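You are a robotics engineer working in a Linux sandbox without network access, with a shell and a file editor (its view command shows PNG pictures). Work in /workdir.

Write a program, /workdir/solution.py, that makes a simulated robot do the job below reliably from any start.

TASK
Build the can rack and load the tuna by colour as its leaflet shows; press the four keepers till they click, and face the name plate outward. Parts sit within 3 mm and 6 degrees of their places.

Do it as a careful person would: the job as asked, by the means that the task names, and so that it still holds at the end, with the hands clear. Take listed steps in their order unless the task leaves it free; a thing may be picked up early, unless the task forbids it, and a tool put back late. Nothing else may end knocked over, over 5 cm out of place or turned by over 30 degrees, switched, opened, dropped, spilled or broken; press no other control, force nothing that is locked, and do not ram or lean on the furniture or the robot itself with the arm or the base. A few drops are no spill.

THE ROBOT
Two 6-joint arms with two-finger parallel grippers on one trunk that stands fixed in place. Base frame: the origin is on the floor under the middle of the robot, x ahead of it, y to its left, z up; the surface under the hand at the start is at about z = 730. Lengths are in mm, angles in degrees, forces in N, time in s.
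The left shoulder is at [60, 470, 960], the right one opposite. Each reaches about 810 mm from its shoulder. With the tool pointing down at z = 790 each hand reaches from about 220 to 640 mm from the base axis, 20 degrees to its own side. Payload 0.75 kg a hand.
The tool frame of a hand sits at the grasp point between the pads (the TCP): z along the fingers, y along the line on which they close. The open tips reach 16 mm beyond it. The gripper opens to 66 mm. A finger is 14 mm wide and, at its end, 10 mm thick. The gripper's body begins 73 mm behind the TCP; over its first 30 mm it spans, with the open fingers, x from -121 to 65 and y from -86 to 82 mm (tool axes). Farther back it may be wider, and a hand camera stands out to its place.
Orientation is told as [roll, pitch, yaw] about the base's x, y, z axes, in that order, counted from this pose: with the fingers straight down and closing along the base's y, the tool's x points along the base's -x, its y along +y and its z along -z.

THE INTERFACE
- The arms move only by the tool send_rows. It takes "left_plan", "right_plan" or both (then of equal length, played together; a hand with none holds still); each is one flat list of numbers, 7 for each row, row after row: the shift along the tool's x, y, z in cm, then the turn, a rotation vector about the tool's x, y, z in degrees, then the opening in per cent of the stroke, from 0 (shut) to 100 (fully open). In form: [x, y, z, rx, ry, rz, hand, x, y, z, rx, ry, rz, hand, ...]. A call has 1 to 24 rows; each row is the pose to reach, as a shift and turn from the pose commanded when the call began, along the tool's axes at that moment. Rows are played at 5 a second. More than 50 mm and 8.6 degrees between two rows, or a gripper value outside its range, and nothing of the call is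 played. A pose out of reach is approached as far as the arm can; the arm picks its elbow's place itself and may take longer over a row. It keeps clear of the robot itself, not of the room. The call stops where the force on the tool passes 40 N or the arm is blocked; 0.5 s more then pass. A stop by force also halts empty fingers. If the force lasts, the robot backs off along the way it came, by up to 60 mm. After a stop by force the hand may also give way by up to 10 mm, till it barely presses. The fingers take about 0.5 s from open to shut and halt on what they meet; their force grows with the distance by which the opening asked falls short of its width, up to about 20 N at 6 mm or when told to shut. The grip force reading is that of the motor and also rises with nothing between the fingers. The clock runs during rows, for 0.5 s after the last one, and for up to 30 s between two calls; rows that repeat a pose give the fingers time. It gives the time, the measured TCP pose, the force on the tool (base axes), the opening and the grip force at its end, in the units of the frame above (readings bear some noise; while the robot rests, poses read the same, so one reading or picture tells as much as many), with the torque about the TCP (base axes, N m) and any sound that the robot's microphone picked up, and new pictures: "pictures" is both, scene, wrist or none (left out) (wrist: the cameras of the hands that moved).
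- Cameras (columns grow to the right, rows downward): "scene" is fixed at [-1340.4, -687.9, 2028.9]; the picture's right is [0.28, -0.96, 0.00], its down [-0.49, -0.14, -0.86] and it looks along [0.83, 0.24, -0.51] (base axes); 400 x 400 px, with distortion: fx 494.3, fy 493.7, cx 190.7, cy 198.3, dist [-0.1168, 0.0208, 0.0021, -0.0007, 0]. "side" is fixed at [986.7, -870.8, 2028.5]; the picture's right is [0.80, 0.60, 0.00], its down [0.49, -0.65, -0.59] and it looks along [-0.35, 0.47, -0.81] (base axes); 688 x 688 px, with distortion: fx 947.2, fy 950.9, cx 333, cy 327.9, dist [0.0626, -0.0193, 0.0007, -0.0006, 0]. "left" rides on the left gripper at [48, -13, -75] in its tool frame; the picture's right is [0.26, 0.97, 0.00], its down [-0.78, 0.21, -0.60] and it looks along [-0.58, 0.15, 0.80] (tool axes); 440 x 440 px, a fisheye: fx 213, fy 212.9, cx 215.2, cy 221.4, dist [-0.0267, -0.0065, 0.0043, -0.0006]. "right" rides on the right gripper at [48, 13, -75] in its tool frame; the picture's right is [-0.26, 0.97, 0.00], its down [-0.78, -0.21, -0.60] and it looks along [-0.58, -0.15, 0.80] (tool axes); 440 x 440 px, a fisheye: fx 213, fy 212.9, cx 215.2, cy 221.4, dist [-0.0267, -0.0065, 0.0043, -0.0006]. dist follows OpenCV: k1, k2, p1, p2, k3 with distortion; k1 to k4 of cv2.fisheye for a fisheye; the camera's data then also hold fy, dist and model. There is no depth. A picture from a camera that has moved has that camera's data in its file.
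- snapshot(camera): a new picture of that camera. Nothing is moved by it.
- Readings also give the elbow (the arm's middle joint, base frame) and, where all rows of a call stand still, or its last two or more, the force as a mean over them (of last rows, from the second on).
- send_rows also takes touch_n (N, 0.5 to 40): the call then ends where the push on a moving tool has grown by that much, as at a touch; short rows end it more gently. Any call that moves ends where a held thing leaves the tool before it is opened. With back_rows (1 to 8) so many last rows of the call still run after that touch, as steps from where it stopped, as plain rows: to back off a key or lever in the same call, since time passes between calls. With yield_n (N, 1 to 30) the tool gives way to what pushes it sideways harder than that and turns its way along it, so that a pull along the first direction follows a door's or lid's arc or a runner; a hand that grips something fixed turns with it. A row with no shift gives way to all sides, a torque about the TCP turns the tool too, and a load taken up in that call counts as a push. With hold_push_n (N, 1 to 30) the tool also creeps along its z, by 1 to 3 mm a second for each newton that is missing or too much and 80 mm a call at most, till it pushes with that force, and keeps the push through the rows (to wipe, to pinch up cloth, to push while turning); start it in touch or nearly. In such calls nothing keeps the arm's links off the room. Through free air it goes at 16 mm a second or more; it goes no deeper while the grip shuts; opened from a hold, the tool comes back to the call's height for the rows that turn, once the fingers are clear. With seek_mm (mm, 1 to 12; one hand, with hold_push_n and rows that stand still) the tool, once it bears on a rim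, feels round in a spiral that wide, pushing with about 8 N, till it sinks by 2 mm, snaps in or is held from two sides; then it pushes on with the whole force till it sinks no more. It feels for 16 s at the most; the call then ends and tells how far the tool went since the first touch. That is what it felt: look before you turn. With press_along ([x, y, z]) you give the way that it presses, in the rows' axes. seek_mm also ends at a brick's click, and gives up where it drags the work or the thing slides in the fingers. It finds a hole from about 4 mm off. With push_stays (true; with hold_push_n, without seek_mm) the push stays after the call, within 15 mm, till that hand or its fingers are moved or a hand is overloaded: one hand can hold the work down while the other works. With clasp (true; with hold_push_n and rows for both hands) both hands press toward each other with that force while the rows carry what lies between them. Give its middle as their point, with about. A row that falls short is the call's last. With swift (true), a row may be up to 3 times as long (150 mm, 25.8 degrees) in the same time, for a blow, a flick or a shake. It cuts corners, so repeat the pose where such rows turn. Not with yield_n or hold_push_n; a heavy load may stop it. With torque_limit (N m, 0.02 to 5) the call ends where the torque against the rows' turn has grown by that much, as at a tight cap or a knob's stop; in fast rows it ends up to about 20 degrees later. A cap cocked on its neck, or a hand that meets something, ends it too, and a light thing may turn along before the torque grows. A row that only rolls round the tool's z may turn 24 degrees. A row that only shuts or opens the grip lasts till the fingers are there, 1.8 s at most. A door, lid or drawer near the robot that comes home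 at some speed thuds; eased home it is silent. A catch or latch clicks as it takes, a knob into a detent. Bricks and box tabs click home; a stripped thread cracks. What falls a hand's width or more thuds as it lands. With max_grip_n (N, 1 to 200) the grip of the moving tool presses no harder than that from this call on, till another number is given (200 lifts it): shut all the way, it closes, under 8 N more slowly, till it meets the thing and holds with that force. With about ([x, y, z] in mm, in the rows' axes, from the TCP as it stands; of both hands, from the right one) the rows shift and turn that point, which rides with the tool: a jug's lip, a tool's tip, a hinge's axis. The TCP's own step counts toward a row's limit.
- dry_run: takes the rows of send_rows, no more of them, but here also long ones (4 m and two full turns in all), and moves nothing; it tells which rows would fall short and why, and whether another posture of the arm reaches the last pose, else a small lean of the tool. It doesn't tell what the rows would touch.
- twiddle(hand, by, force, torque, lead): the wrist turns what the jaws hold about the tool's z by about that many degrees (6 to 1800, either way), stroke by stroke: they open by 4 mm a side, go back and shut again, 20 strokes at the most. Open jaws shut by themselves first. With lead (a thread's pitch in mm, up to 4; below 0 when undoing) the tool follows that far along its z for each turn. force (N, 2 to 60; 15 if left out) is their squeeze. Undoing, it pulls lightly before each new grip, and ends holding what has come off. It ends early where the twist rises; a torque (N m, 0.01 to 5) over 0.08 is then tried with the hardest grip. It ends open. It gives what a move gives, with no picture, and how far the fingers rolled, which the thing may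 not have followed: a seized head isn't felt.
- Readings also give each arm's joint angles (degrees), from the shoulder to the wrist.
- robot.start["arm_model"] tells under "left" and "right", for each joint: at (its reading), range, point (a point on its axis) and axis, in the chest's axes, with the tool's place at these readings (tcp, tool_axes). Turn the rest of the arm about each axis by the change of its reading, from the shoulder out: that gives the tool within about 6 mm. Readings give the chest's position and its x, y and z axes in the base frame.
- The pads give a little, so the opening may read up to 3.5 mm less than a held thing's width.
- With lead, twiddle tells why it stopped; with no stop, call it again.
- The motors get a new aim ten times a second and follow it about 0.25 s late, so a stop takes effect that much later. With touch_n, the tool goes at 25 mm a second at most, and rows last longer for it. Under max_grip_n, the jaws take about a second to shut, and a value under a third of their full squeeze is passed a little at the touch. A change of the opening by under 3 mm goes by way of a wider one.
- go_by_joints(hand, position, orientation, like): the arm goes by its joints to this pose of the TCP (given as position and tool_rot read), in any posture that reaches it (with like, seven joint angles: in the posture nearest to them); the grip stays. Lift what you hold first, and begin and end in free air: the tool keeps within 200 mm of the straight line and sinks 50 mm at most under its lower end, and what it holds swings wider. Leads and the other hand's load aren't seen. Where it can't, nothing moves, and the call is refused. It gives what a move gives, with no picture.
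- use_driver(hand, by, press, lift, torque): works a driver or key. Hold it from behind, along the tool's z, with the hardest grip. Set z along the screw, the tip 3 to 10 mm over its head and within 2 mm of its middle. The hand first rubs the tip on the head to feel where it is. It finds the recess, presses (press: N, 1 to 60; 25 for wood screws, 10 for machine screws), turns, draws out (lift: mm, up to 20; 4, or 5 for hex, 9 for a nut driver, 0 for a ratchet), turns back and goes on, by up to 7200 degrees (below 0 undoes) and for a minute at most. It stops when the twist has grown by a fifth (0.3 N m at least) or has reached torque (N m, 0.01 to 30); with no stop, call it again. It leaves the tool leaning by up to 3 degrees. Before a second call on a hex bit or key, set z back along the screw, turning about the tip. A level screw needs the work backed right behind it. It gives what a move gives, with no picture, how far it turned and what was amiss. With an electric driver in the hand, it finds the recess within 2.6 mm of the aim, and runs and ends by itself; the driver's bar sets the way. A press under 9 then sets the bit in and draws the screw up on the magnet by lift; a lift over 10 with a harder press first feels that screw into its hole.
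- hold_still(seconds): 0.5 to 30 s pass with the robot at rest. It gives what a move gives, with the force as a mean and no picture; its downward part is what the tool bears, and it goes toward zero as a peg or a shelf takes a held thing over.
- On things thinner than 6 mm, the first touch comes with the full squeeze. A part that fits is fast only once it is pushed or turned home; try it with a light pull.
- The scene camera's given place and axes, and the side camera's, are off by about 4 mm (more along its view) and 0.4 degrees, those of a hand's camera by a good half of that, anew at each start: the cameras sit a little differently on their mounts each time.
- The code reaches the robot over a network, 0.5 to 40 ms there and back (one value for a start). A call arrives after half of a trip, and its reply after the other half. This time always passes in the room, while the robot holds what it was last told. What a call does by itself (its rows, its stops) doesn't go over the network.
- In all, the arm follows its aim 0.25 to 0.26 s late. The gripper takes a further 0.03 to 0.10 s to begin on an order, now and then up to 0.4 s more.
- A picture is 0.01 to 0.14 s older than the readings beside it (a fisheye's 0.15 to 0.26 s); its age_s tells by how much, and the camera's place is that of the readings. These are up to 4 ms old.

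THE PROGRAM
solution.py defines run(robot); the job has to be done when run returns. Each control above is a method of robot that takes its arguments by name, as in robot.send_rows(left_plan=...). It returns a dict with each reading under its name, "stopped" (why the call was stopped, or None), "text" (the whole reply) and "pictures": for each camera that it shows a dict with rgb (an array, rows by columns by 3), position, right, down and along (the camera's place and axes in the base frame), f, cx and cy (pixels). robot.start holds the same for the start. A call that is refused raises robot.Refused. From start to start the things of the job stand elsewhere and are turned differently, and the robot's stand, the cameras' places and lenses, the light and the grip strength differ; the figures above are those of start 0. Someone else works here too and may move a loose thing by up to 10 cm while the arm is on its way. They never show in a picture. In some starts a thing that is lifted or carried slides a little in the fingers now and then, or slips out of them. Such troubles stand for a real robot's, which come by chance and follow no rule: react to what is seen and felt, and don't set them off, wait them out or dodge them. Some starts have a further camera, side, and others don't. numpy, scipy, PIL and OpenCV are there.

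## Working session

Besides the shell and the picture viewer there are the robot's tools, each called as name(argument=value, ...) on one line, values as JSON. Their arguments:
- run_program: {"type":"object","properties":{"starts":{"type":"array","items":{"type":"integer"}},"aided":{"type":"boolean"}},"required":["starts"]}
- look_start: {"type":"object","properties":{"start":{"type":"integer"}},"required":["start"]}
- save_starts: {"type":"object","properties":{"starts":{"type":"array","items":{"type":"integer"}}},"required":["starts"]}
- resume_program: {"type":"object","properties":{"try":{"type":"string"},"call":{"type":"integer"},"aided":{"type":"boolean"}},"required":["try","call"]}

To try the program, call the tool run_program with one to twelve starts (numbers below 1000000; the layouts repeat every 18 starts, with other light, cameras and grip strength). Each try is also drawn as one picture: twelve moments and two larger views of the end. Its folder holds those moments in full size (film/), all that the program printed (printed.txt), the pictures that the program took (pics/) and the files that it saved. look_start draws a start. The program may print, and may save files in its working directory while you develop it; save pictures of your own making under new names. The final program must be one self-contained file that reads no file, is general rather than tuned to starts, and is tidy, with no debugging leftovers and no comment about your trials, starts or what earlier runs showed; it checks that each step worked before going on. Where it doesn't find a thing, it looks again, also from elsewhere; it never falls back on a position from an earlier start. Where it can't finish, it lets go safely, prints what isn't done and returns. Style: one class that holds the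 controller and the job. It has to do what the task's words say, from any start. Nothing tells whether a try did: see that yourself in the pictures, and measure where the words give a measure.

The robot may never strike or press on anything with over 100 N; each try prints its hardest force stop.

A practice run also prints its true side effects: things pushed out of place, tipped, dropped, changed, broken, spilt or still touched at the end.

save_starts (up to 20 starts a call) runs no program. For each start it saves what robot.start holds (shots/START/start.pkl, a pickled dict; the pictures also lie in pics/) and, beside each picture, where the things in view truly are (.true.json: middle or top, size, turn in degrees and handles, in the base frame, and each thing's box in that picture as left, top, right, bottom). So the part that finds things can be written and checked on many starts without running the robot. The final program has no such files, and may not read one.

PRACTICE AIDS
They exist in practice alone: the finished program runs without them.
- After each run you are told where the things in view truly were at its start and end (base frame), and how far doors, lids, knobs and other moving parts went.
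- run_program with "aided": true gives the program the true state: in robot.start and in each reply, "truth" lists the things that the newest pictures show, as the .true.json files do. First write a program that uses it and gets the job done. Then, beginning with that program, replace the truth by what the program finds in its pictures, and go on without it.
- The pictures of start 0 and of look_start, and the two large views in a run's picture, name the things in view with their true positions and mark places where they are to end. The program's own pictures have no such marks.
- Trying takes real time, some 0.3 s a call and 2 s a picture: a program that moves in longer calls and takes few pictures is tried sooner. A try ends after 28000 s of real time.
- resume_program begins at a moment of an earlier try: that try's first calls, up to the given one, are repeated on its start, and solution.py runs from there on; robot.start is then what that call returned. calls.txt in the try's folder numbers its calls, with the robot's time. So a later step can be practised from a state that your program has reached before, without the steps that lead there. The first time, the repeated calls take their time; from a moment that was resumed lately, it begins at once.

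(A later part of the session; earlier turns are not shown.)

```bash
cd /workdir; cat src/j1_belief.py src/j2_drive.py
```

```text
# ---------------------------------------------------------------- the job

JOINT_ERROR = (0.7, 0.7, 0.9, 2.0, 1.5, 1.3)  # one sigma of what the joints' readings hide
WOBBLE = np.repeat([0.7, 0.18], 3)  # of what is left at the tool, which changes with the posture
FIT_ERROR = np.repeat([0.2, 0.15], 3)
SLACKS = ((0.4, 0.6), (3, 6), (7, 20))
TOUR = [((-110, 0), 35, 0), ((-60, -280), 10, 0), ((-120, -430), 15, 0), ((100, -420), 15, 0), ((100, -210), 15, 0),
        ((100, 270), 15, 0), ((-80, 280), 10, 0)]  # spots of the mat, with the tilt and heading of the look
ROUND = [((x, y), tilt, heading) for tilt, heading in ((25, -40), (10, 0), (30, 40)) for y in (0, -240, -460, 240, 440) for x in (-100, 100)]


class Job:
    """Keeps one Kalman filter of the arms' hidden errors and the parts' poses, drives the arms, builds the rack.

    Arms and parts are bodies: each has a pose `local` to its `parent` and a `slot` in the covariance.
    """

    def __init__(self, robot):
        self.robot = robot
        self.random = np.random.default_rng(0)
        self.cov = np.zeros((0, 0))
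        self.kinds = {kind.name: kind for kind in (plinth_kind(), side_kind(), rod_kind(), can_kind(), keeper_kind(), plate_kind())}
        self.parts = []
        self.fixtures = [Record(shape=furniture(), parent=None, local=np.eye(4))]
        self.plinth = self.mat = None
        self.places = leaflet()
        self.clicks = 0
        self.arms = [self.take_arm(name) for name in ('left', 'right')]

    # ------------------------------------------------------------ what is believed

    def allot(self, sigma):
        n = len(self.cov)
        self.cov = np.pad(self.cov, (0, 6))
        self.cov[n:, n:] = np.diag(np.square(sigma))
        return slice(n, n + 6)

    def take_arm(self, name):
        start = self.robot.start
        arm = new_arm(start, name)
        vars(arm).update(slot=self.allot(WOBBLE), joint_slot=self.allot(JOINT_ERROR), local=np.eye(4), offsets=np.zeros(6),
                         q=angles(arm, tool_pose(start, name)), way=np.zeros(6), trim=np.zeros(6), aim=None, in_step=False, readings=start[name + '_joint angles'],
                         side=1 if name == 'left' else -1, grip=OPEN, width=start[name + '_width'], load=None,
                         mount=stated_mount(start, name), balance=np.ones(3, np.float32))
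        self.calibrate(arm, start['pictures'][name])
        return arm

    def calibrate(self, arm, picture):
        """Correct the camera's place on the hand by where it sees the open fingers."""
        at = inv(arm.mount)
        root = spread(np.eye(4), (2.5, 2.5, 3.5), 0.2, at[:3, 3])
        fit = fit_shape(new_view(picture), finger_outline(arm.width, arm.side), at, root @ root.T)
        arm.calibrated = fit.share > 0.75
        if arm.calibrated:
            arm.mount = inv(fit.at)

    def hand_at(self, arm, q):
        """Where the tool truly is when the joints read q."""
        return chain(arm, q + arm.offsets)[0] @ arm.local

    def joints(self, arm, tool):
        return angles(arm, tool @ inv(arm.local)) - arm.offsets

    def where(self, body):
        if body is None:
            return np.eye(4)
        return self.hand_at(body, body.q) if body in self.arms else self.where(body.parent) @ body.local

    def sway(self, body, point):
        """The step of the body at this point for each unit of the filter's state."""
        if body is None:
            return np.zeros((6, len(self.cov)))
        at = self.where(body)
        steps = self.sway(None if body in self.arms else body.parent, point)
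        steps[:, body.slot] = spread(at, 1, 1, point)
        if body in self.arms:
            steps[:, body.joint_slot] = spread(pose(at[:3, 3]), 1, 1, point) @ jacobian(body, body.q + body.offsets)
        return steps

    def believe(self, part, parent, at, shift, angle, frame=None):
        """Begin anew with a part: it is at `at`, give or take so much along and about the frame's axes."""
        local = inv(self.where(parent)) @ at
        part.parent, part.local = parent, pose(local[:3, 3], turn(turn_vector(local)))
        self.cov[part.slot] = self.cov[:, part.slot] = 0
        self.loosen(part, shift, angle, frame)

    def loosen(self, part, shift, angle, frame=None):
        root = spread(np.eye(4) if frame is None else inv(self.where(part)) @ frame, shift, angle, np.zeros(3))
        self.cov[part.slot, part.slot] += root @ root.T

    def add_part(self, kind, at, shift, angle):
        part = Record(slot=self.allot(np.zeros(6)), kind=kind, shape=kind.shape, colour=None, place=None, share=0.0, misses=0, failures=0, tried=[], inspected=False, lost=False, handled=False, home=None)
        self.believe(part, None, at, shift, angle, pose(at[:3, 3]))
        self.parts.append(part)
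        return part

    def things(self, *skipped):
        """Shape and pose of all that is known to stand or lie about."""
        return [(body.shape, self.where(body)) for body in self.fixtures + self.parts if body not in skipped and body.parent not in self.arms]

    def picture(self, arm):
        reply = self.robot.snapshot(camera=arm.name)
        self.listen(reply)
        view = new_view(reply['pictures'][arm.name])
        hide_fingers(view, arm.mount, arm.width)
        if self.mat:
            spots = apply(inv(self.camera(arm)) @ self.where(self.mat), self.mat.kind.spots)
            rows, cols = cells(view, project(view, spots))
            rgb = view.rgb[rows, cols][view.free[rows, cols] & ~hidden(spots, self.screens(arm, self.mat))] + 1
            if len(rgb) > 40:
                greener = rgb[np.argsort(rgb[:, 1] / rgb[:, 0])][int(0.5 * len(rgb)):int(0.85 * len(rgb))]
                arm.balance = MAT_RGB / np.median(greener, axis=0)
        view.arm, view.rgb = arm, view.rgb * arm.balance
        return view

    def camera(self, arm):
        return self.where(arm) @ arm.mount

    def screens(self, arm, part):
        """What may hide the part from this arm's camera, in the camera's frame."""
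        other, back = self.other(arm), inv(self.camera(arm))
        things = self.things(part) + [(hand_shape(round(other.width)), self.where(other))]
        things += [(hand.load.shape, self.where(hand.load)) for hand in self.arms if hand.load not in (None, part)]
        return [(shape, back @ at) for shape, at in things]

    def other(self, arm):
        return self.arms[arm is self.arms[0]]

    def match(self, view, part):
        """Fit the part where it is expected."""
        camera, at = self.camera(view.arm), self.where(part)
        slope = np.kron(np.eye(2), camera[:3, :3].T) @ (self.sway(part, at[:3, 3]) - self.sway(view.arm, at[:3, 3]))
        expected, at = slope @ self.cov @ slope.T + np.diag(FIT_ERROR ** 2), inv(camera) @ at
        fit = fit_shape(view, part.shape, at, expected, self.screens(view.arm, part))
        vars(fit).update(step=gap(fit.at, at), slope=slope, expected=expected, state=self.cov)
        if part.kind.grasps and np.linalg.norm(fit.step[:3]) > 15 and self.taken(part.kind, camera @ fit.at, part):
            fit.merit = 0.0
        return fit

    def observe(self, view, part, slacks=((0, 0),)):
        """Find the part and learn from that. None: it is out of view; False: it isn't there.

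        While its fit is poor, each of the slacks (mm, degrees) is tried by which it may have slid, in the fingers or where it lies.
        """
        before, fits = self.cov, []
        for shift, angle in slacks:
            self.cov = before.copy()
            if part.parent in self.arms:
                grip = self.where(part.parent) @ pose(PAD)
                self.loosen(part, np.multiply(shift, (1, 0.2, 1)), np.multiply(angle, (0.2, 1, 0.2)), grip)
            else:
                self.loosen(part, np.multiply(shift, (1, 1, 0.5)), np.multiply(angle, (0.3, 0.3, 0.4)), pose(self.where(part)[:3, 3]))
            fits.append(self.match(view, part))
            fits[-1].merit -= 0.07 * (len(fits) - 1) + (fits[-1].seen < part.kind.least)
            if fits[0].seen < part.kind.least or fits[-1].merit > part.kind.sure + 0.1:
                break
        fit = max(fits, key=lambda fit: fit.merit)
        if fit.merit < part.kind.match:
            self.cov = fits[0].state
            return None if fits[0].seen < part.kind.least else False
        gain = fit.state @ fit.slope.T @ np.linalg.inv(fit.expected)
        step, cov = gain @ fit.step, fit.state - gain @ (fit.expected - fit.cov) @ gain.T
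        self.cov, part.share = (cov + cov.T) / 2, fit.share
        for body in self.arms + self.parts:
            body.local = body.local @ pose(step[body.slot][:3], turn(step[body.slot][3:]))
        for arm in self.arms:
            arm.offsets = arm.offsets + step[arm.joint_slot]
        return True

    # ------------------------------------------------------------ driving the arms

    def listen(self, reply):
        """Count the clicks; after a pop, any of the keepers may have come loose."""
        for line in reply['text'].splitlines():
            if line.startswith('heard'):
                self.clicks += 'snap' in line or 'click' in line
                for place in self.places if 'pop' in line else ():
                    place.unlatched = place.name == 'keeper'

    def read(self, reply):
        """Take in a call's readings; a hand that has moved has a new wobble. False if a part was dropped."""
        self.listen(reply)
        for arm in self.arms:
            q = angles(arm, tool_pose(reply, arm.name))
            moved_by = np.abs(q - arm.q).max()
            if moved_by > 0.3:
                kept = 0.9 * np.exp(-moved_by / 40)
                arm.local = nudged(np.eye(4), kept * gap(arm.local, np.eye(4)))
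                self.cov[arm.slot] *= kept
                self.cov[:, arm.slot] *= kept
                self.cov[arm.slot, arm.slot] += np.diag(WOBBLE ** 2) * (1 - kept ** 2)
            arm.q, arm.width, arm.readings = q, reply[arm.name + '_width'], reply[arm.name + '_joint angles']
        emptied = [arm for arm in self.arms if arm.load and arm.grip == 0 and arm.width < 0.4 * arm.load.width]
        for arm in emptied:
            self.lose(arm)
        return not emptied

    def aim_for(self, arm, q, push):
        """What to command so that the joints read q while the tool pushes with this force."""
        sag, play = lag(arm, q)
        tool = chain(arm, q)[0]
        if arm.load:
            sag = sag + give(arm, q, -arm.load.kind.weight * Z, apply(tool @ arm.load.local, arm.load.kind.centre))
        return chain(arm, q - sag + arm.way * play + arm.trim + give(arm, q, push, apply(tool, PAD)))[0]

    def synchronise(self, arm):
        """Rows count from the pose last commanded, which is unknown at the start and after a stop."""
        arm.way = np.zeros(6)
        aim = self.aim_for(arm, arm.q, 0 * Z)
        told = Rotation.from_matrix(aim[:3, :3] @ DOWN).as_euler('xyz', degrees=True)
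        with contextlib.suppress(self.robot.Refused):
            reply = self.robot.go_by_joints(hand=arm.name, position=aim[:3, 3].tolist(), orientation=told.tolist(),
                                            like=list(arm.readings))
            arm.in_step = not reply['stopped']
            self.read(reply)
        arm.aim = aim if arm.in_step else chain(arm, arm.q)[0]

    def play(self, arm, aims):
        """Send tool poses as rows, long steps in parts. False if a call was stopped, fell short or dropped a part."""
        aims = [aim for a, b in zip([arm.aim, *aims], aims) for aim in between(a, b, 48, 8.3)]
        for first in range(0, len(aims), 24):
            batch = aims[first:first + 24]
            steps, arm.aim = [inv(arm.aim) @ aim for aim in batch], batch[-1]
            rows = [float(x) for step in steps for x in (*step[:3, 3] / 10, *turn_vector(step), 100 * arm.grip / OPEN)]
            reply = self.robot.send_rows(**{arm.name + '_plan': rows})
            halted = reply['stopped'] or 'out of reach' in reply['text']
            arm.in_step = arm.in_step and not halted
            if not self.read(reply) or halted:
                return False
        return True

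    def drive(self, arm, path, pushes=None):
        """Go through these readings of the joints, allowing for sag and friction. Free moves trim that allowance."""
        if not arm.in_step:
            self.synchronise(arm)
        if not all(usable(q) for q in path) or np.abs(np.diff([arm.q, *path], axis=0)).max() > 40:
            return False
        before = now = arm.q
        aims = []
        for q, push in zip(path, np.zeros((len(path), 3)) if pushes is None else pushes):
            moving = np.abs(q - now) > 0.04
            arm.way, now = np.where(moving, np.sign(q - now), arm.way), np.where(moving, q, now)
            aims.append(self.aim_for(arm, q, push))
        if not self.play(arm, aims + aims[-1:]):
            return False
        if pushes is not None:
            return True
        if np.abs(path[-1] - arm.q).max() > 4:
            arm.in_step = False
            return False
        followed = (arm.q - before) * arm.way > 0.1
        arm.trim += followed * np.clip(path[-1] - arm.q, -0.5, 0.5) * (0.15, 0.25, 0.25, 0.1, 0.1, 0.1)
        return True

    def glide(self, arm, tool, speed=12.0):
        """Take the tool to this pose on a straight line, by `speed` mm a row."""
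        return self.drive(arm, [self.joints(arm, stop) for stop in between(self.where(arm), tool, speed, speed / 3)])

    def set_grip(self, arm, width):
        arm.grip = min(width, OPEN)
        if not arm.in_step:
            self.synchronise(arm)
        self.play(arm, [arm.aim] * 2)

    def balls(self, arm, q, width):
        """Balls that fill the hand and the forearm."""
        tool, origins, _ = chain(arm, q + arm.offsets)
        forearm = np.column_stack([origins[2] + np.outer(np.arange(6) / 5, origins[4] - origins[2]), np.full(6, 42)])
        return np.vstack([moved(tool @ arm.local, hand_balls(round(width))), forearm])

    def laden_balls(self, arm, q):
        balls = self.balls(arm, q, arm.width)
        return np.vstack([balls, moved(self.hand_at(arm, q) @ arm.load.local, arm.load.kind.balls)]) if arm.load else balls

    def route(self, arm, goal):
        """Corners of a free way through joint space, or None. It keeps high above the mat if it can."""
        things, other = self.things(), self.laden_balls(self.other(arm), self.other(arm).q)
        up = np.array([0, -1, 0.3, 0, 0, 0])

        def spaces(q):
            balls = self.laden_balls(arm, q)
            return np.array([room(balls, things), 0.6 * apart(balls, other), min(balls[:, 2] - balls[:, 3]) - TABLE - 75])

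        def free(corners, heeded):
            if any(strain(q) == np.inf for q in corners[1:-1]):
                return False
            path = paced(arm, corners, 18)
            gone = 14.0 * np.arange(len(path))[:, None]
            needed = np.minimum(22, np.minimum(ends[0] + 0.15 * gone, ends[1] + 0.15 * gone[::-1]) - 3)
            return all((spaces(path[k]) > needed[k])[:heeded].all() for k in self.random.permutation(len(path)))

        def retreats(q):
            stops = [self.joints(arm, self.hand_at(arm, q) @ pose(-back * Z)) for back in (50, 100)]
            return [[]] + [[stop] for stop in stops + [q + by * up for by in (6, 12, 20, 32)] if np.abs(stop - q).max() < 45]

        ends = spaces(arm.q), spaces(goal)
        vias = [a + b for a, b in itertools.product(retreats(arm.q), retreats(goal))]
        vias += [[(arm.q + goal) / 2 + by * up] for by in (6, 12, 20, 32)]
        vias.sort(key=lambda via: len(paced(arm, [arm.q, *via, goal], 31)))
        vias += [[q + 15 * up + self.random.normal(size=6) * (12, 10, 15, 15, 15, 15) for q in (arm.q, goal)] for _ in range(60)]
        ways = [[arm.q, *via, goal] for via in vias]
        return next((way for heeded, count in ((3, 40), (2, None)) for way in ways[:count] if free(way, heeded)), None)

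    def travel(self, arm, tool, park_other=True):
        """Take the tool to this pose through free air."""
        goal, other = self.joints(arm, tool), self.other(arm)
        if not usable(goal):
            return False
        if park_other and apart(self.laden_balls(arm, goal), self.laden_balls(other, other.q)) < 90:
            self.park(other)
        corners = self.route(arm, goal)
        if corners is None and park_other and self.park(other):
            corners = self.route(arm, goal)
        return corners is not None and self.drive(arm, paced(arm, corners, 31))

    def park(self, arm):
        tool = pose((400, 400 * arm.side, 1010), DOWN)
        return np.abs(self.joints(arm, tool) - arm.q).max() < 5 or self.travel(arm, tool, False)

    def settle(self, arm, tool, within, there=False):
        """Go to the pose, unless nearly `there`, and again while the fingertips rest farther than this from it."""
        for attempt in range(3):
            if (attempt or there) and np.linalg.norm(apply(self.where(arm), PAD) - apply(tool, PAD)) < within:
                break
            if not self.glide(arm, tool):
                return False
        return True
```

```bash
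cd /workdir; cat src/j3_find.py src/j4_plan.py
```

```text
    # ------------------------------------------------------------ finding the parts

    def viewpoint(self, arm, target, distance, sight):
        """Cost and tool pose for a look at the target, as nearly along `sight` as the arm allows."""
        options = []
        for tilt, heading, roll in itertools.product(range(0, 61, 10), range(-80, 81, 20), range(-180, 180, 30)):
            axes = turn(Z * heading) @ turn(-Y * tilt) @ DOWN
            off = np.degrees(np.arccos(min(1, axes[:, 2] @ sight)))
            if off < 45 and (tilt or not heading):
                tool = pose(target - distance * axes[:, 2], axes @ turn(Z * roll) @ turn(Y * 12)) @ pose(-arm.mount[:3, 3])
                q = self.joints(arm, tool)
                options.append((off + 10 * strain(q) + 0.06 * np.abs(q - arm.q).max(), q, tool))
        things = self.things()
        options.sort(key=lambda option: option[0])
        return next(((cost, tool) for cost, q, tool in options
                     if cost < np.inf and room(self.balls(arm, q, OPEN), things) > 25), (np.inf, None))

    def look_at(self, target, distance, tilt=20, heading=0, arms=None):
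        """A view of the target by the empty hand that gets there best, or None."""
        sight = turn(Z * heading) @ turn(-Y * tilt) @ -Z
        options = [(*self.viewpoint(arm, target, distance, sight), arm) for arm in arms or self.arms if not arm.load]
        for cost, tool, arm in sorted(options, key=lambda option: option[0] - 0.02 * option[2].side * target[1]):
            arm.grip = OPEN
            if tool is not None and self.travel(arm, tool):
                return self.picture(arm)
        return None

    def floor(self, places, anywhere=True):
        """The height of the ground at these places; nan where no part is looked for, on the mat or anywhere near it."""
        if self.mat is None:
            return np.full(len(places), TABLE + MAT)
        places = np.column_stack([places[:, :2], np.full(len(places), TABLE)])
        on_mat = apply(inv(self.where(self.mat)), places)[:, :2]
        x, y = (np.abs(on_mat) - self.mat.shape.corners[-1, :2]).T
        beside = anywhere & (x < np.where(on_mat[:, 0] < 0, 30, 90)) & (y < 170)
        heights = np.where(np.maximum(x, y) < 0, TABLE + MAT, np.where(beside, TABLE, np.nan))
        if self.plinth in self.parts:
            inside = np.abs(apply(inv(self.where(self.plinth)), places)[:, :2]) < self.plinth.shape.corners[-1, :2]
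            heights[inside.all(axis=1)] += 20 if anywhere else np.nan
        return heights

    def taken(self, kind, at, itself=None):
        """Whether a part there would lie inside one that is known."""
        others = [part for part in self.parts if part not in (self.mat, itself) and not part.lost]
        things, middle = [(part.shape, self.where(part)) for part in others], apply(at, kind.shape.middle)
        twins = [apply(self.where(part), kind.shape.middle) for part in others if part.kind is kind]
        return (room(moved(at, kind.balls), things) < -5 or room(np.array([[*middle, 0]]), things) < 1
                or any(np.linalg.norm(twin - middle) < 20 for twin in twins))

    def candidates(self, view, kind, way, doubt):
        """Fits, best first, of parts of this kind that the view shows whole: 'standing', 'lying' any way or 'tumbled'."""
        camera, screens, fits = self.camera(view.arm), self.screens(view.arm, None), []
        root = np.kron(np.eye(2), camera[:3, :3].T) * np.r_[4, 4, doubt[0], doubt[1], doubt[1], 150 / kind.shape.radius]
        if kind.shape.look == 'dark':
            view = masked(view, [(self.mat.kind.rim, inv(camera) @ self.where(self.mat))])
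        unknown = masked(view, [(part.shape, inv(camera) @ self.where(part)) for part in self.parts if part.kind.grasps and not part.lost])
        floor, tumbled = functools.partial(self.floor, anywhere=way != 'standing'), way == 'tumbled'
        for rest in {'standing': kind.rests[:1], 'lying': kind.rests, 'tumbled': kind.rests[bool(kind.stand):]}[way]:
            for rough, twin in itertools.product(sweep(unknown, kind.shape, rest, camera, floor, 2 * kind.count + 8, tumbled), kind.twins):
                rough, at = rough @ twin, inv(camera) @ rough @ twin
                if self.taken(kind, rough) or in_view(view, kind.shape, at, screens) < 0.55:
                    continue
                stand = [(kind.stand, at)] if kind.stand and rest is kind.rests[0] else []
                fit = fit_shape(view, kind.shape, at, root @ root.T, screens + stand)
                if fit.seen < kind.least or fit.paint < kind.paint or fit.weakest < 0.3 or (kind.name == 'rod' and not fit.whole):
                    continue
                fit.colour = label_colour(view, kind, fit.at, screens + stand) if kind.colours else None
                fit.at, fit.stands = camera @ fit.at, bool(stand)
                if not tumbled:
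                    fit.at = pose((*fit.at[:2, 3], rough[2, 3]), turn(Z * yaw_of(fit.at[:3, :3] @ rough[:3, :3].T)) @ rough[:3, :3])
                if fit.merit > kind.sure + 0.07 * tumbled + 0.2 * (fit.colour == 'white') and (fit.colour or not kind.colours):
                    fits.append(fit)
        return sorted(fits, key=lambda fit: -fit.merit - 0.3 * fit.weakest)

    def discover(self, view, kind, way):
        """Add the parts of this kind that the view shows and that are not known yet."""
        found, doubt = [], (10, 7) if way == 'tumbled' else kind.doubt
        for fit in self.candidates(view, kind, 'lying' if way == 'standing' and not kind.stand else way, doubt):
            if not self.taken(kind, fit.at) and len(found) < kind.count:
                part = self.add_part(kind, fit.at, (8, 8, doubt[0]), (doubt[1], doubt[1], 4))
                part.colour = fit.colour
                if fit.stands:
                    self.fixtures.append(Record(shape=kind.stand, parent=part, local=np.eye(4)))
                if self.observe(view, part):
                    found.append(part)
                else:
                    self.forget(part)
        return found + self.discover(view, kind, way) if found and self.lacking([kind.name]) else found

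    def forget(self, part):
        self.parts = [other for other in self.parts if other is not part]
        self.fixtures = [fixture for fixture in self.fixtures if fixture.parent is not part]

    def recognise(self, view):
        """Learn from all known things in the view; a loose part that is missed twice running is forgotten."""
        for part in list(self.parts):
            seen = self.observe(view, part) if part.parent not in self.arms else None
            at = inv(self.camera(view.arm)) @ self.where(part)
            plain = seen is False and in_view(view, part.shape, at, self.screens(view.arm, part)) > 0.8 and np.linalg.norm(at[:3, 3]) < 340
            part.misses = 0 if seen else part.misses + plain
            if part.misses >= 2 and not (part.place or part.lost or part.parent in self.arms) and part not in (self.plinth, self.mat):
                self.forget(part)

    def find_plinth(self, near):
        """Look for the plinth round this place; what stands on it is believed to go with it. The view that shows it, or None."""
        kind, known = self.kinds['plinth'], self.parts
        for x, y in ((0, 0), (-60, 0), (60, 0), (0, -120), (0, 120), (0, -240), (0, 240), (-120, 0)):
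            view = self.look_at(np.array([near[0] + x, near[1] + y, TABLE + MAT]), 300, 10)
            self.parts = [part for part in known if not self.plinth or self.plinth not in (part, part.parent)]
            fits = self.candidates(view, kind, 'lying', (10, 3)) if view else []
            self.parts = known
            if fits:
                self.plinth = self.plinth or self.add_part(kind, fits[0].at, 0, 0)
                self.believe(self.plinth, None, fits[0].at, (15, 15, 0.5), (0.15, 0.15, 4), pose(fits[0].at[:3, 3]))
                if self.observe(view, self.plinth):
                    return view
        return None

    def lay_mat(self, view):
        """The mat lies across the table, somewhere under the plinth."""
        self.mat = self.add_part(mat_kind(), pose((*self.where(self.plinth)[:2, 3], TABLE + MAT)), (35, 20, 0.5), (0.1, 0.1, 1.5))
        self.fixtures.append(Record(shape=surroundings(), parent=self.mat, local=np.eye(4)))
        self.observe(view, self.mat)

    def lacking(self, names):
        return [self.kinds[name] for name in names if sum(part.kind.name == name for part in self.parts) < self.kinds[name].count]

    def look_over(self, spot, tilt, heading, kinds, way):
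        """Look at a spot of the mat for parts of these kinds."""
        view = self.look_at(apply(self.where(self.mat), (*spot, 0)), 280, tilt, heading)
        if view:
            self.recognise(view)
            for kind in kinds:
                self.discover(view, kind, way)

    def inspect(self, part):
        """Find a loose part anew from close by, however it lies now; failing that, look round its place."""
        kind, target = part.kind, apply(self.where(part), part.shape.middle)
        looks = [(110 + 1.4 * kind.shape.radius, 30, 0), (280, 10, 0)] + [(280, 30, -50), (280, 30, 50), (380, 10, 0)] * part.lost
        self.leave_stand(part)
        for number, (distance, tilt, heading) in enumerate(looks):
            view = self.look_at(target, distance, tilt, heading)
            if view:
                self.forget(part)
                self.recognise(view)
                found = self.discover(view, kind, 'lying')
                found = found or self.discover(view, kind, 'tumbled') if part.lost and part.handled and number < 4 else found
                found = [new for new in found if kind.name != 'can' or new.colour == part.colour]
                for new in sorted(found, key=lambda new: np.linalg.norm(apply(self.where(new), kind.shape.middle) - target))[:1]:
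                    if part.lost or np.linalg.norm(apply(self.where(new), kind.shape.middle) - target) < 25:
                        vars(new).update(tried=part.tried, handled=part.handled, inspected=not (part.lost and number),
                                         failures=part.failures + (number and not part.lost))
                        return
        self.forget(part)

    def leave_stand(self, part):
        for fixture in self.fixtures:
            if fixture.parent is part:
                fixture.parent, fixture.local = self.mat, inv(self.where(self.mat)) @ self.where(part)

    def check(self, arm, part, *marks):
        """Take a picture and learn from it, first where the marks are. Whether the part was seen."""
        view = self.picture(arm)
        for mark in marks:
            self.loosen(mark, (0.15, 0.15, 0), 0.1 if mark.place else (0, 0, 0.03))
            mark.misses = (mark.misses + 1) * (self.observe(view, mark) is False)
        return self.observe(view, part, SLACKS)

    # ------------------------------------------------------------ choosing grasps

    def stations(self, arm, part, at, grasps, skew, lenience=0.0):
        """For each grasp, the cheapest way for the arm to hold the part at `at`, or in a pose like it.

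        The tool may be turned by up to `skew` degrees away from the shoulder where that is needed to reach.
        """
        kind, things, skews = part.kind, self.things(part), np.arange(0, skew + 1, 2)
        exact = at @ kind.symmetries @ np.array([grasp.tool for grasp in grasps])[:, None]
        outward = unit(np.cross(Z, np.einsum('...ji,...j', exact[..., :3, :3], exact[..., :3, 3] - arm.shoulder)))
        tools = exact[:, :, None] @ pose(PAD) @ turns(outward[:, :, None] * skews[:, None]) @ pose(-PAD)
        qs = self.joints(arm, np.stack([tools, tools @ pose(-45 * Z), pose(kind.lift * Z) @ tools], axis=-3))
        costs = strain(qs[..., 0, :], lenience) + 0.6 * skews + 1 + tools[..., 2, 2] + 0.002 * np.abs(qs[..., 0, :] - arm.q).max(axis=-1)
        costs[(tools[..., 2, 2] > -0.15) | np.isinf(strain(qs, lenience + 2).sum(axis=-1)) | (np.ptp(qs, axis=-2).max(axis=-1) > 40)] = np.inf
        found = []
        for grasp, tool, q, cost in zip(grasps, tools, qs, costs):
            cost, options = cost + twist(kind, grasp.tool, tool), []
            for n in np.argsort(cost.min(axis=1))[:10]:
                k = n, cost[n].argmin()
                if cost[k] + 1.2 >= min([option.cost for option in options], default=np.inf):
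                    break
                for play in np.minimum((22, 15, 10, 6), OPEN - grasp.width):
                    balls = [self.balls(arm, stop, grasp.width + play) for stop in (*q[k], q[k][:2].mean(axis=0))]
                    space = room(np.vstack(balls), things, 12)
                    if space > 3 or space < play / -2:
                        break
                if space > 0.5 - lenience / 2:
                    options.append(Record(cost=cost[k] + 4 / (max(space, 0) + 1) + 6 / play, arm=arm, part=part, grasp=grasp,
                                          symmetry=kind.symmetries[n], play=play, tool=inv(at) @ tool[k]))
            found += sorted(options, key=lambda option: option.cost)[:1]
        return found

    def meeting(self, kind, giver, given, taken, things):
        """The cheapest way to pass a part from the giver's grasp to the other hand's in the air; or None."""
        taker, grips = self.other(giver), kind.symmetries @ taken.tool
        lines = (given.tool - grips)[:, :3] @ (0, 0, -200, 1) * giver.side
        wide = np.linalg.norm(lines, axis=1)
        if wide.max() < 220:
            return None
        level = turns(unit(np.cross(lines, Y)) * np.degrees(np.arccos(unit(lines)[:, 1:2].clip(-1, 1))))
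        ats = turns(np.outer(range(0, 360, 30), Y))[:, None] @ level
        ats[..., :3, 3] = (min(self.where(self.plinth)[0, 3] - 70, 470), 0, 950) - (ats @ grips @ (*PAD, 1))[..., :3]
        costs, qs = np.where(wide < 220, np.inf, (400 - wide) / 150), []
        for arm, tools, grasp in ((giver, ats @ given.tool, given), (taker, ats @ grips, taken)):
            near, far = self.joints(arm, np.array([tools, tools @ pose(-55 * Z)]))
            costs = costs + (strain(near) + strain(far)) / 2 + twist(kind, grasp.tool, tools)
            costs[np.abs(near - far).max(axis=-1) > 35] = np.inf
            qs.append(near)
        costs += 0.002 * np.abs(qs[0] - giver.q).max(axis=-1)
        held, best = moved(given.tool, hand_balls(round(given.width + 12))), Record(cost=np.inf)
        for n in np.argsort(costs.min(axis=0)):
            k = costs[:, n].argmin(), n
            if costs[k] + 2.4 >= best.cost:
                break
            space = min(apart(held, moved(grips[n] @ pose(-back * Z), hand_balls(round(taken.width + 16)))) for back in (0, 20))
            cost = costs[k] + 2 + 12 / (space + 1) if space > 4 else np.inf
            if cost < best.cost:
                balls = [self.balls(giver, qs[0][k], OPEN), self.balls(taker, qs[1][k], OPEN), moved(ats[k], kind.balls)]
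                if room(np.vstack(balls), things) > 20:
                    best = Record(cost=cost, arm=taker, grasp=taken, symmetry=kind.symmetries[n], play=16, tool=grips[n], at=ats[k])
        return best if best.cost < np.inf else None

    def as_held(self, part):
        return Record(number=-1, tool=inv(part.local), width=part.width)

    def plan(self, parts, place):
        """A chain of steps that takes one of the parts to the place: the hold, passes, the setting down. Or None."""
        return self.cheapest(parts, self.goal(place), 0.0) or self.cheapest(parts, self.goal(place), 3.0)

    def cheapest(self, parts, goal, lenience):
        part, kind = parts[0], parts[0].kind
        ends = [end for arm in self.arms for end in self.stations(arm, part, goal, kind.grasps, kind.skew, lenience)]
        if part.parent in self.arms:
            starts = [Record(cost=0.0, arm=part.parent, part=part, grasp=self.as_held(part))]
            for end in self.stations(part.parent, part, goal, [starts[0].grasp], kind.skew, 3.0):
                end.cost -= 2
                ends.append(end)
        else:
            starts = [start for part in parts for arm in self.arms
                      for start in self.stations(arm, part, self.where(part), kind.grasps, 16, lenience)]
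            for start in starts:
                tried = start.part.tried.count((start.arm.name, start.grasp.number))
                start.cost += 3 * (tried + start.part.failures + 1 - start.part.share)
        things, passes = self.things(), {}

        def passing(arm, given, taken):
            key = arm.name, id(given), id(taken)
            if key not in passes:
                passes[key] = self.meeting(kind, arm, given, taken, things)
                if passes[key]:
                    passes[key].cost += 3 * part.tried.count((self.other(arm).name, taken.number))
            return passes[key]

        def total(chain):
            return sum(step.cost for step in chain) if chain and all(chain) else np.inf

        pairs = sorted(itertools.product(starts, ends), key=total)
        best = next(([a, b] for a, b in pairs if a.arm is b.arm and a.grasp is b.grasp), None)
        for a, b in pairs:
            if a.arm is not b.arm and a.cost + b.cost + 4 < total(best):
                best = min(best, [a, passing(a.arm, a.grasp, b.grasp), b], key=total)
        for a, b in [] if best else [(a, b) for a, b in pairs if a.arm is b.arm][:150]:
            for grasp in kind.grasps if a.cost + b.cost + 9 < total(best) else ():
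                there = passing(a.arm, a.grasp, grasp)
                best = min(best, there and [a, there, passing(there.arm, grasp, b.grasp), b], key=total)
        return best
```

```bash
cd /workdir; cat src/j5_skills.py src/j6_job.py
```

```text
    # ------------------------------------------------------------ handling the parts

    def goal(self, place):
        """Where a place is; one that rests on another goes with that one's part."""
        if place.base and place.base.part:
            return self.where(place.base.part) @ inv(place.base.local) @ place.local
        return self.where(self.plinth) @ place.local

    def grab(self, part, step):
        """Bring the hand to the part, correcting by sight, and shut it. Whether it holds the part."""
        arm, grasp, first, giver = step.arm, step.grasp, self.where(part), part.parent
        offered = giver in self.arms

        def tool(back):
            return unrolled(part.kind, self.where(part), first) @ step.tool @ pose(-back * Z)

        def sighted(needed):
            seen = self.check(arm, part)
            return part.parent is giver and (offered or (seen if needed else seen is not False))

        near = next(back for back in range(4, 200, 4) if room(moved(tool(back), hand_balls(0)[:66]), [(part.shape, first)]) > 5)
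        arm.grip = min(grasp.width + step.play, OPEN)
        if self.travel(arm, tool(max(45, near + 10)), not offered):
            stages = [near] * (near < 32) + [0]
            if (all(sighted(True) and self.settle(arm, tool(back), step.play / 5) for back in stages)
                    and sighted(False) and self.settle(arm, tool(0), min(step.play / 4, 2.5), True)):
                if grasp.dip and not offered:
                    self.drive(arm, [self.joints(arm, tool(-grasp.dip))], [0 * Z])
                at = unrolled(part.kind, self.where(part), first) @ step.symmetry
                self.set_grip(arm, 0)
                if abs(arm.width + 0.7 - grasp.width) < min(3.5, 0.6 * grasp.width):
                    self.take_up(arm, part, grasp, at)
                    return True
                self.set_grip(arm, max(arm.width, grasp.width) + step.play)
            self.back_off(arm, 45)
        part.tried.append((arm.name, grasp.number))
        return False

    def take_up(self, arm, part, grasp, at):
        """From now on the part, which was at `at` before the fingers shut, rides with this hand."""
        hand = self.where(arm)
        self.leave_stand(part)
        self.believe(part, arm, hand @ squared(inv(hand) @ at, grasp.tool), (1.5, 0.4, 1.5), (1, 2, 1), hand @ pose(PAD))
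        arm.load, part.width, part.handled, part.lost = part, grasp.width, True, False

    def back_off(self, arm, distance):
        """Draw the hand back along its fingers, or as far as the arm allows."""
        return any(self.glide(arm, self.where(arm) @ pose(-share * distance * Z), 15) for share in (1, 0.7, 0.4))

    def holds(self, arm, *marks):
        """Whether the hand still holds its part; a picture tells how."""
        if arm.load:
            self.check(arm, arm.load, *marks)
        return arm.load is not None

    def lose(self, arm):
        """The hand's part has slipped out; it is to be looked for below."""
        part, arm.load = arm.load, None
        below = pose((*apply(self.where(part), part.shape.middle)[:2], TABLE + MAT), yaw=yaw_of(self.where(part)))
        self.believe(part, None, below @ part.kind.rests[-1], 20, 20)
        part.lost, part.tried = True, []

    def pick(self, step):
        arm, part = step.arm, step.part
        if self.grab(part, step):
            part.home = inv(self.where(self.mat)) @ self.where(part)
            self.glide(arm, shifted(self.where(arm), part.kind.lift * Z), 8)
            self.holds(arm)
        else:
            part.lost, part.failures = True, part.failures + 1

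    def hand_over(self, part, step):
        """Pass the part to the other hand in the air."""
        giver, taker, width = part.parent, step.arm, part.width
        offer = step.at @ inv(part.local)
        if apart(self.laden_balls(giver, self.joints(giver, offer)), self.laden_balls(taker, taker.q)) < 60:
            self.park(taker)
        if self.travel(giver, offer, False) and self.holds(giver) and self.grab(part, step):
            giver.load = None
            self.set_grip(giver, width + 12)
            self.back_off(giver, 60)
            self.park(giver)
            self.holds(taker)
        elif giver.load:
            part.failures += 0.5
            self.park(taker)

    def put(self, part, place, step):
        """Carry the part over its place, line it up by sight and seat it. Whether it sits."""
        arm, kind, first = part.parent, part.kind, part.local
        marks = [self.plinth] + [other.part for other in self.places if other.part and other.name in ('side', 'rod')]

        def tool(by):
            return self.goal(place) @ by @ step.tool @ first @ inv(unrolled(kind, part.local, first))

        def lined_up(by):
            for _ in range(3):
                if not (self.glide(arm, tool(by)) and self.holds(arm, *marks)):
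                    return False
                if np.linalg.norm(apply(self.where(arm), PAD) - apply(tool(by), PAD)) < 2.5:
                    break
            return True

        if not (self.travel(arm, tool(pose((kind.entry + 22) * Z))) and self.holds(arm, *marks)):
            return False
        if self.plinth.misses:
            return self.check_plinth(arm)
        for attempt in range(4):
            way, clicks = seating(kind, attempt), self.clicks
            if not lined_up(way[0]):
                break
            self.seat(arm, [tool(by) for by in way], kind.push)
            for push in (16, 28) if place.name == 'keeper' else ():
                if arm.load and self.clicks == clicks and self.height(part, place) < 7.5:
                    self.seat(arm, [tool(way[-1])], push)
            if not self.holds(arm, *marks):
                break
            aside = kind.rolls * abs(self.offset(part, place)[0][1])
            if self.clicks > clicks or (place.name != 'keeper' and self.height(part, place) < 2.8 and aside < 1.4 + 0.3 * attempt):
                place.unlatched = False
                self.let_go(arm, step.play, 5.0 * (place.name == 'keeper'))
                return True
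        if arm.load:
            self.glide(arm, shifted(self.where(arm), (kind.entry + 10) * Z), 8)
        return False

    def check_plinth(self, arm):
        """Clear the view and look for the plinth anew."""
        self.park(arm)
        self.plinth.misses = 0
        self.find_plinth(self.where(self.plinth)[:2, 3])
        return False

    def seat(self, arm, tools, push):
        """Go slowly through the tool poses and end by pushing down with this force."""
        stops = [stop for a, b in zip([self.where(arm), *tools], tools) for stop in between(a, b, 1.5, 1.0)]
        ramp = np.linspace(0, 1, int(push / 3) + 3)[1:]
        pushes = np.outer(np.r_[np.zeros(len(stops)), ramp], -push * Z)
        return self.drive(arm, [self.joints(arm, stop) for stop in stops + stops[-1:] * len(ramp)], pushes)

    def offset(self, part, place):
        return misfit(part.kind, inv(self.goal(place)) @ self.where(part))

    def height(self, part, place):
        """How far the part's highest end stands above where it belongs."""
        return apply(inv(self.goal(place)) @ self.where(part), np.outer((1, -1), part.kind.ends))[:, 2].max()

    def let_go(self, arm, play, push=0.0):
        """Ease the hand's push to this force, open it and draw it back."""
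        part, arm.load = arm.load, None
        self.drive(arm, [arm.q], [-push * Z])
        self.believe(part, self.plinth, self.where(part), 1.5, 1.5)
        self.set_grip(arm, part.width + min(play, 12))
        self.back_off(arm, 55)

    def set_down(self, part):
        """Put a held part back where it was, or else on a free spot of the mat."""
        arm, kind, things, mat = part.parent, part.kind, self.things(), self.where(self.mat)
        rests = [*kind.rests[::-1], pose(axes=self.where(part)[:3, :3])]
        rests = [shifted(rest, -apply(rest, kind.shape.corners)[:, 2].min() * Z) for rest in rests]
        spots = sorted(self.mat.kind.spots[::3], key=lambda spot: np.linalg.norm(apply(mat, spot) - self.where(part)[:3, 3]))
        ats = (mat @ pose(spot, yaw=yaw) @ rest for spot in spots for yaw in range(0, 360, 45) for rest in rests)
        clear = (at for at in ats if room(moved(shifted(at, 20 * Z), kind.balls), things) > 19)
        for at in itertools.islice(itertools.chain([mat @ part.home], clear), 400):
            for step in self.stations(arm, part, at, [self.as_held(part)], 16, 3.0):
                if self.travel(arm, shifted(at, (kind.lift + 5) * Z) @ step.tool) and self.seat(arm, [at @ step.tool], 1.0):
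                    self.let_go(arm, step.play)
                    self.believe(part, None, self.where(part), 4, 4)
                    part.lost = True
                if not arm.load:
                    return

    def sits(self, part, place):
        shift, angle = self.offset(part, place)
        return (np.abs(shift) < (3.5, 2.2 if place.name == 'can' else 2.8, 3.5)).all() and np.linalg.norm(angle) < 5

    def judge(self, arm, part, place):
        """Count the place as filled if the part is seen to sit in it, or was heard to latch."""
        latched = place.name == 'keeper'
        seen = self.check(arm, part, self.plinth)
        for tilt, heading in ((25, 0), (25, 45), (25, -45)):
            if latched or (seen and self.sits(part, place)):
                break
            view = self.look_at(self.goal(place)[:3, 3], 230, tilt, heading)
            if view:
                self.observe(view, self.plinth)
                seen = self.observe(view, part, SLACKS)
        if latched or (seen and self.sits(part, place)):
            part.place, place.part = place, part
        else:
            part.place, place.part, part.lost, part.failures = None, None, not seen, part.failures + 1

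    def press(self, place):
        """Push a keeper home with the shut fingertips; one that is home already stays silent."""
        part = place.part
        steps = [step for arm in self.arms for step in self.stations(arm, part, self.where(part), part.kind.presses, 0, 3.0)]
        for step in sorted(steps, key=lambda step: step.cost)[:3]:
            arm, clicks = step.arm, self.clicks
            arm.grip = 0

            def tool(back):
                return self.where(part) @ step.tool @ pose(back * step.tool[2, :3])

            if self.travel(arm, tool(40)):
                self.check(arm, part, self.plinth)
                pressed = self.settle(arm, tool(5), 1.5) and self.seat(arm, [tool(0)], 18)
                borne = np.linalg.norm(self.where(arm)[:3, 3] - tool(0)[:3, 3]) < 4
                self.back_off(arm, 45)
                if self.clicks > clicks or (pressed and borne):
                    place.unlatched = False
                    return

    # ------------------------------------------------------------ the job

    def survey(self):
        """Find the plinth, the mat and the parts on and beside it."""
        view = self.find_plinth((530, -30))
        if view is None:
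            return False
        self.lay_mat(view)
        standing = ['rod', 'side', 'plate', 'can']
        for number, look in enumerate(TOUR + ROUND[:10]):
            if number < len(TOUR) or self.lacking(standing):
                self.look_over(*look, self.lacking(standing) + [self.kinds['keeper']], 'standing')
        return True

    def loose(self, place):
        """The parts that could fill the place; if one of them is in a hand, only that."""
        parts = [part for part in self.parts if part.kind.name == place.name and place.colour in (None, part.colour)]
        return [part for part in parts if part.parent in self.arms] or [part for part in parts if not part.place and part.failures < 6]

    def fetch(self, place, parts):
        """Pick up the part that gets to the place best, or first take a closer look at one."""
        lost, astray = [part for part in parts if part.lost], [part for part in parts if part.handled]
        steps = None if lost else astray and self.plan(astray, place) or self.plan(parts, place)
        if steps is None:
            part = min(lost or parts, key=lambda part: part.failures)
            part.failures += 2 * (not lost)
            self.inspect(part)
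        elif place.name == 'keeper' and not steps[0].part.inspected:
            self.inspect(steps[0].part)
        else:
            self.pick(steps[0])

    def deliver(self, place, part):
        """Take a held part one stage nearer to its place; after some failures it is set down for a new start."""
        arm, failures, steps = part.parent, part.failures, self.plan([part], place)
        if steps is None:
            part.failures += 2
        elif len(steps) > 2:
            self.hand_over(part, steps[1])
        elif self.put(part, place, steps[1]):
            self.judge(arm, part, place)
        elif arm.load:
            part.failures += 1
        if arm.load and part.failures // 2 > failures // 2:
            self.set_down(part)

    def fill(self, place):
        """Bring a fitting part to the place, stage by stage, from however things stand."""
        looks = ((look, way) for tour in (TOUR, ROUND) for way in ('lying', 'tumbled') for look in tour)
        for _ in range(30):
            while not (place.part or self.loose(place)) and (search := next(looks, None)):
                self.look_over(*search[0], [self.kinds[place.name]], search[1])
            parts = self.loose(place)
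            if place.part or not parts:
                break
            if parts[0].parent in self.arms:
                self.deliver(place, parts[0])
            else:
                self.fetch(place, parts)
        if all(other.part for other in self.places if other.name == place.name):
            for phantom in [part for part in self.parts if part.kind.name == place.name and not part.place]:
                self.forget(phantom)
        for keeper in self.places:
            if keeper.part and keeper.unlatched:
                self.press(keeper)
        return place.part is not None

    def review(self):
        """Look at the rack from both sides; a part that was seen amiss and never in its place is counted as not done."""
        verdicts = {place.number: [] for place in self.places}
        for y in (-60, 60):
            view = self.look_at(apply(self.where(self.plinth), (-20, y, 60)), 260, 25)
            for place in self.places if view and self.observe(view, self.plinth) else ():
                if place.name in ('can', 'plate'):
                    seen = self.observe(view, place.part, SLACKS)
                    verdicts[place.number] += [] if seen is None else [seen and self.sits(place.part, place)]
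        for place in self.places:
            if verdicts[place.number] and not any(verdicts[place.number]):
                self.judge(view.arm, place.part, place)
        return all(place.part for place in self.places)

    def work(self):
        if self.survey():
            for _ in range(3):
                if not all(self.fill(place) for place in self.places) or self.review():
                    break

    def finish(self):
        """Empty the hands, take them away and tell what is not done."""
        for arm in self.arms:
            if arm.load:
                self.set_down(arm.load)
            self.park(arm)
        undone = [f"{place.colour or ''} {place.name} at {place.local[:2, 3].round().tolist()}".strip()
                  for place in self.places if place.unlatched or not place.part]
        print('Not done: ' + ', '.join(undone) if undone else 'The rack is built and loaded.')


def run(robot):
    job = Job(robot)
    try:
        job.work()
    except robot.Refused as refusal:
        print('A call was refused:', refusal)
    job.finish()
```

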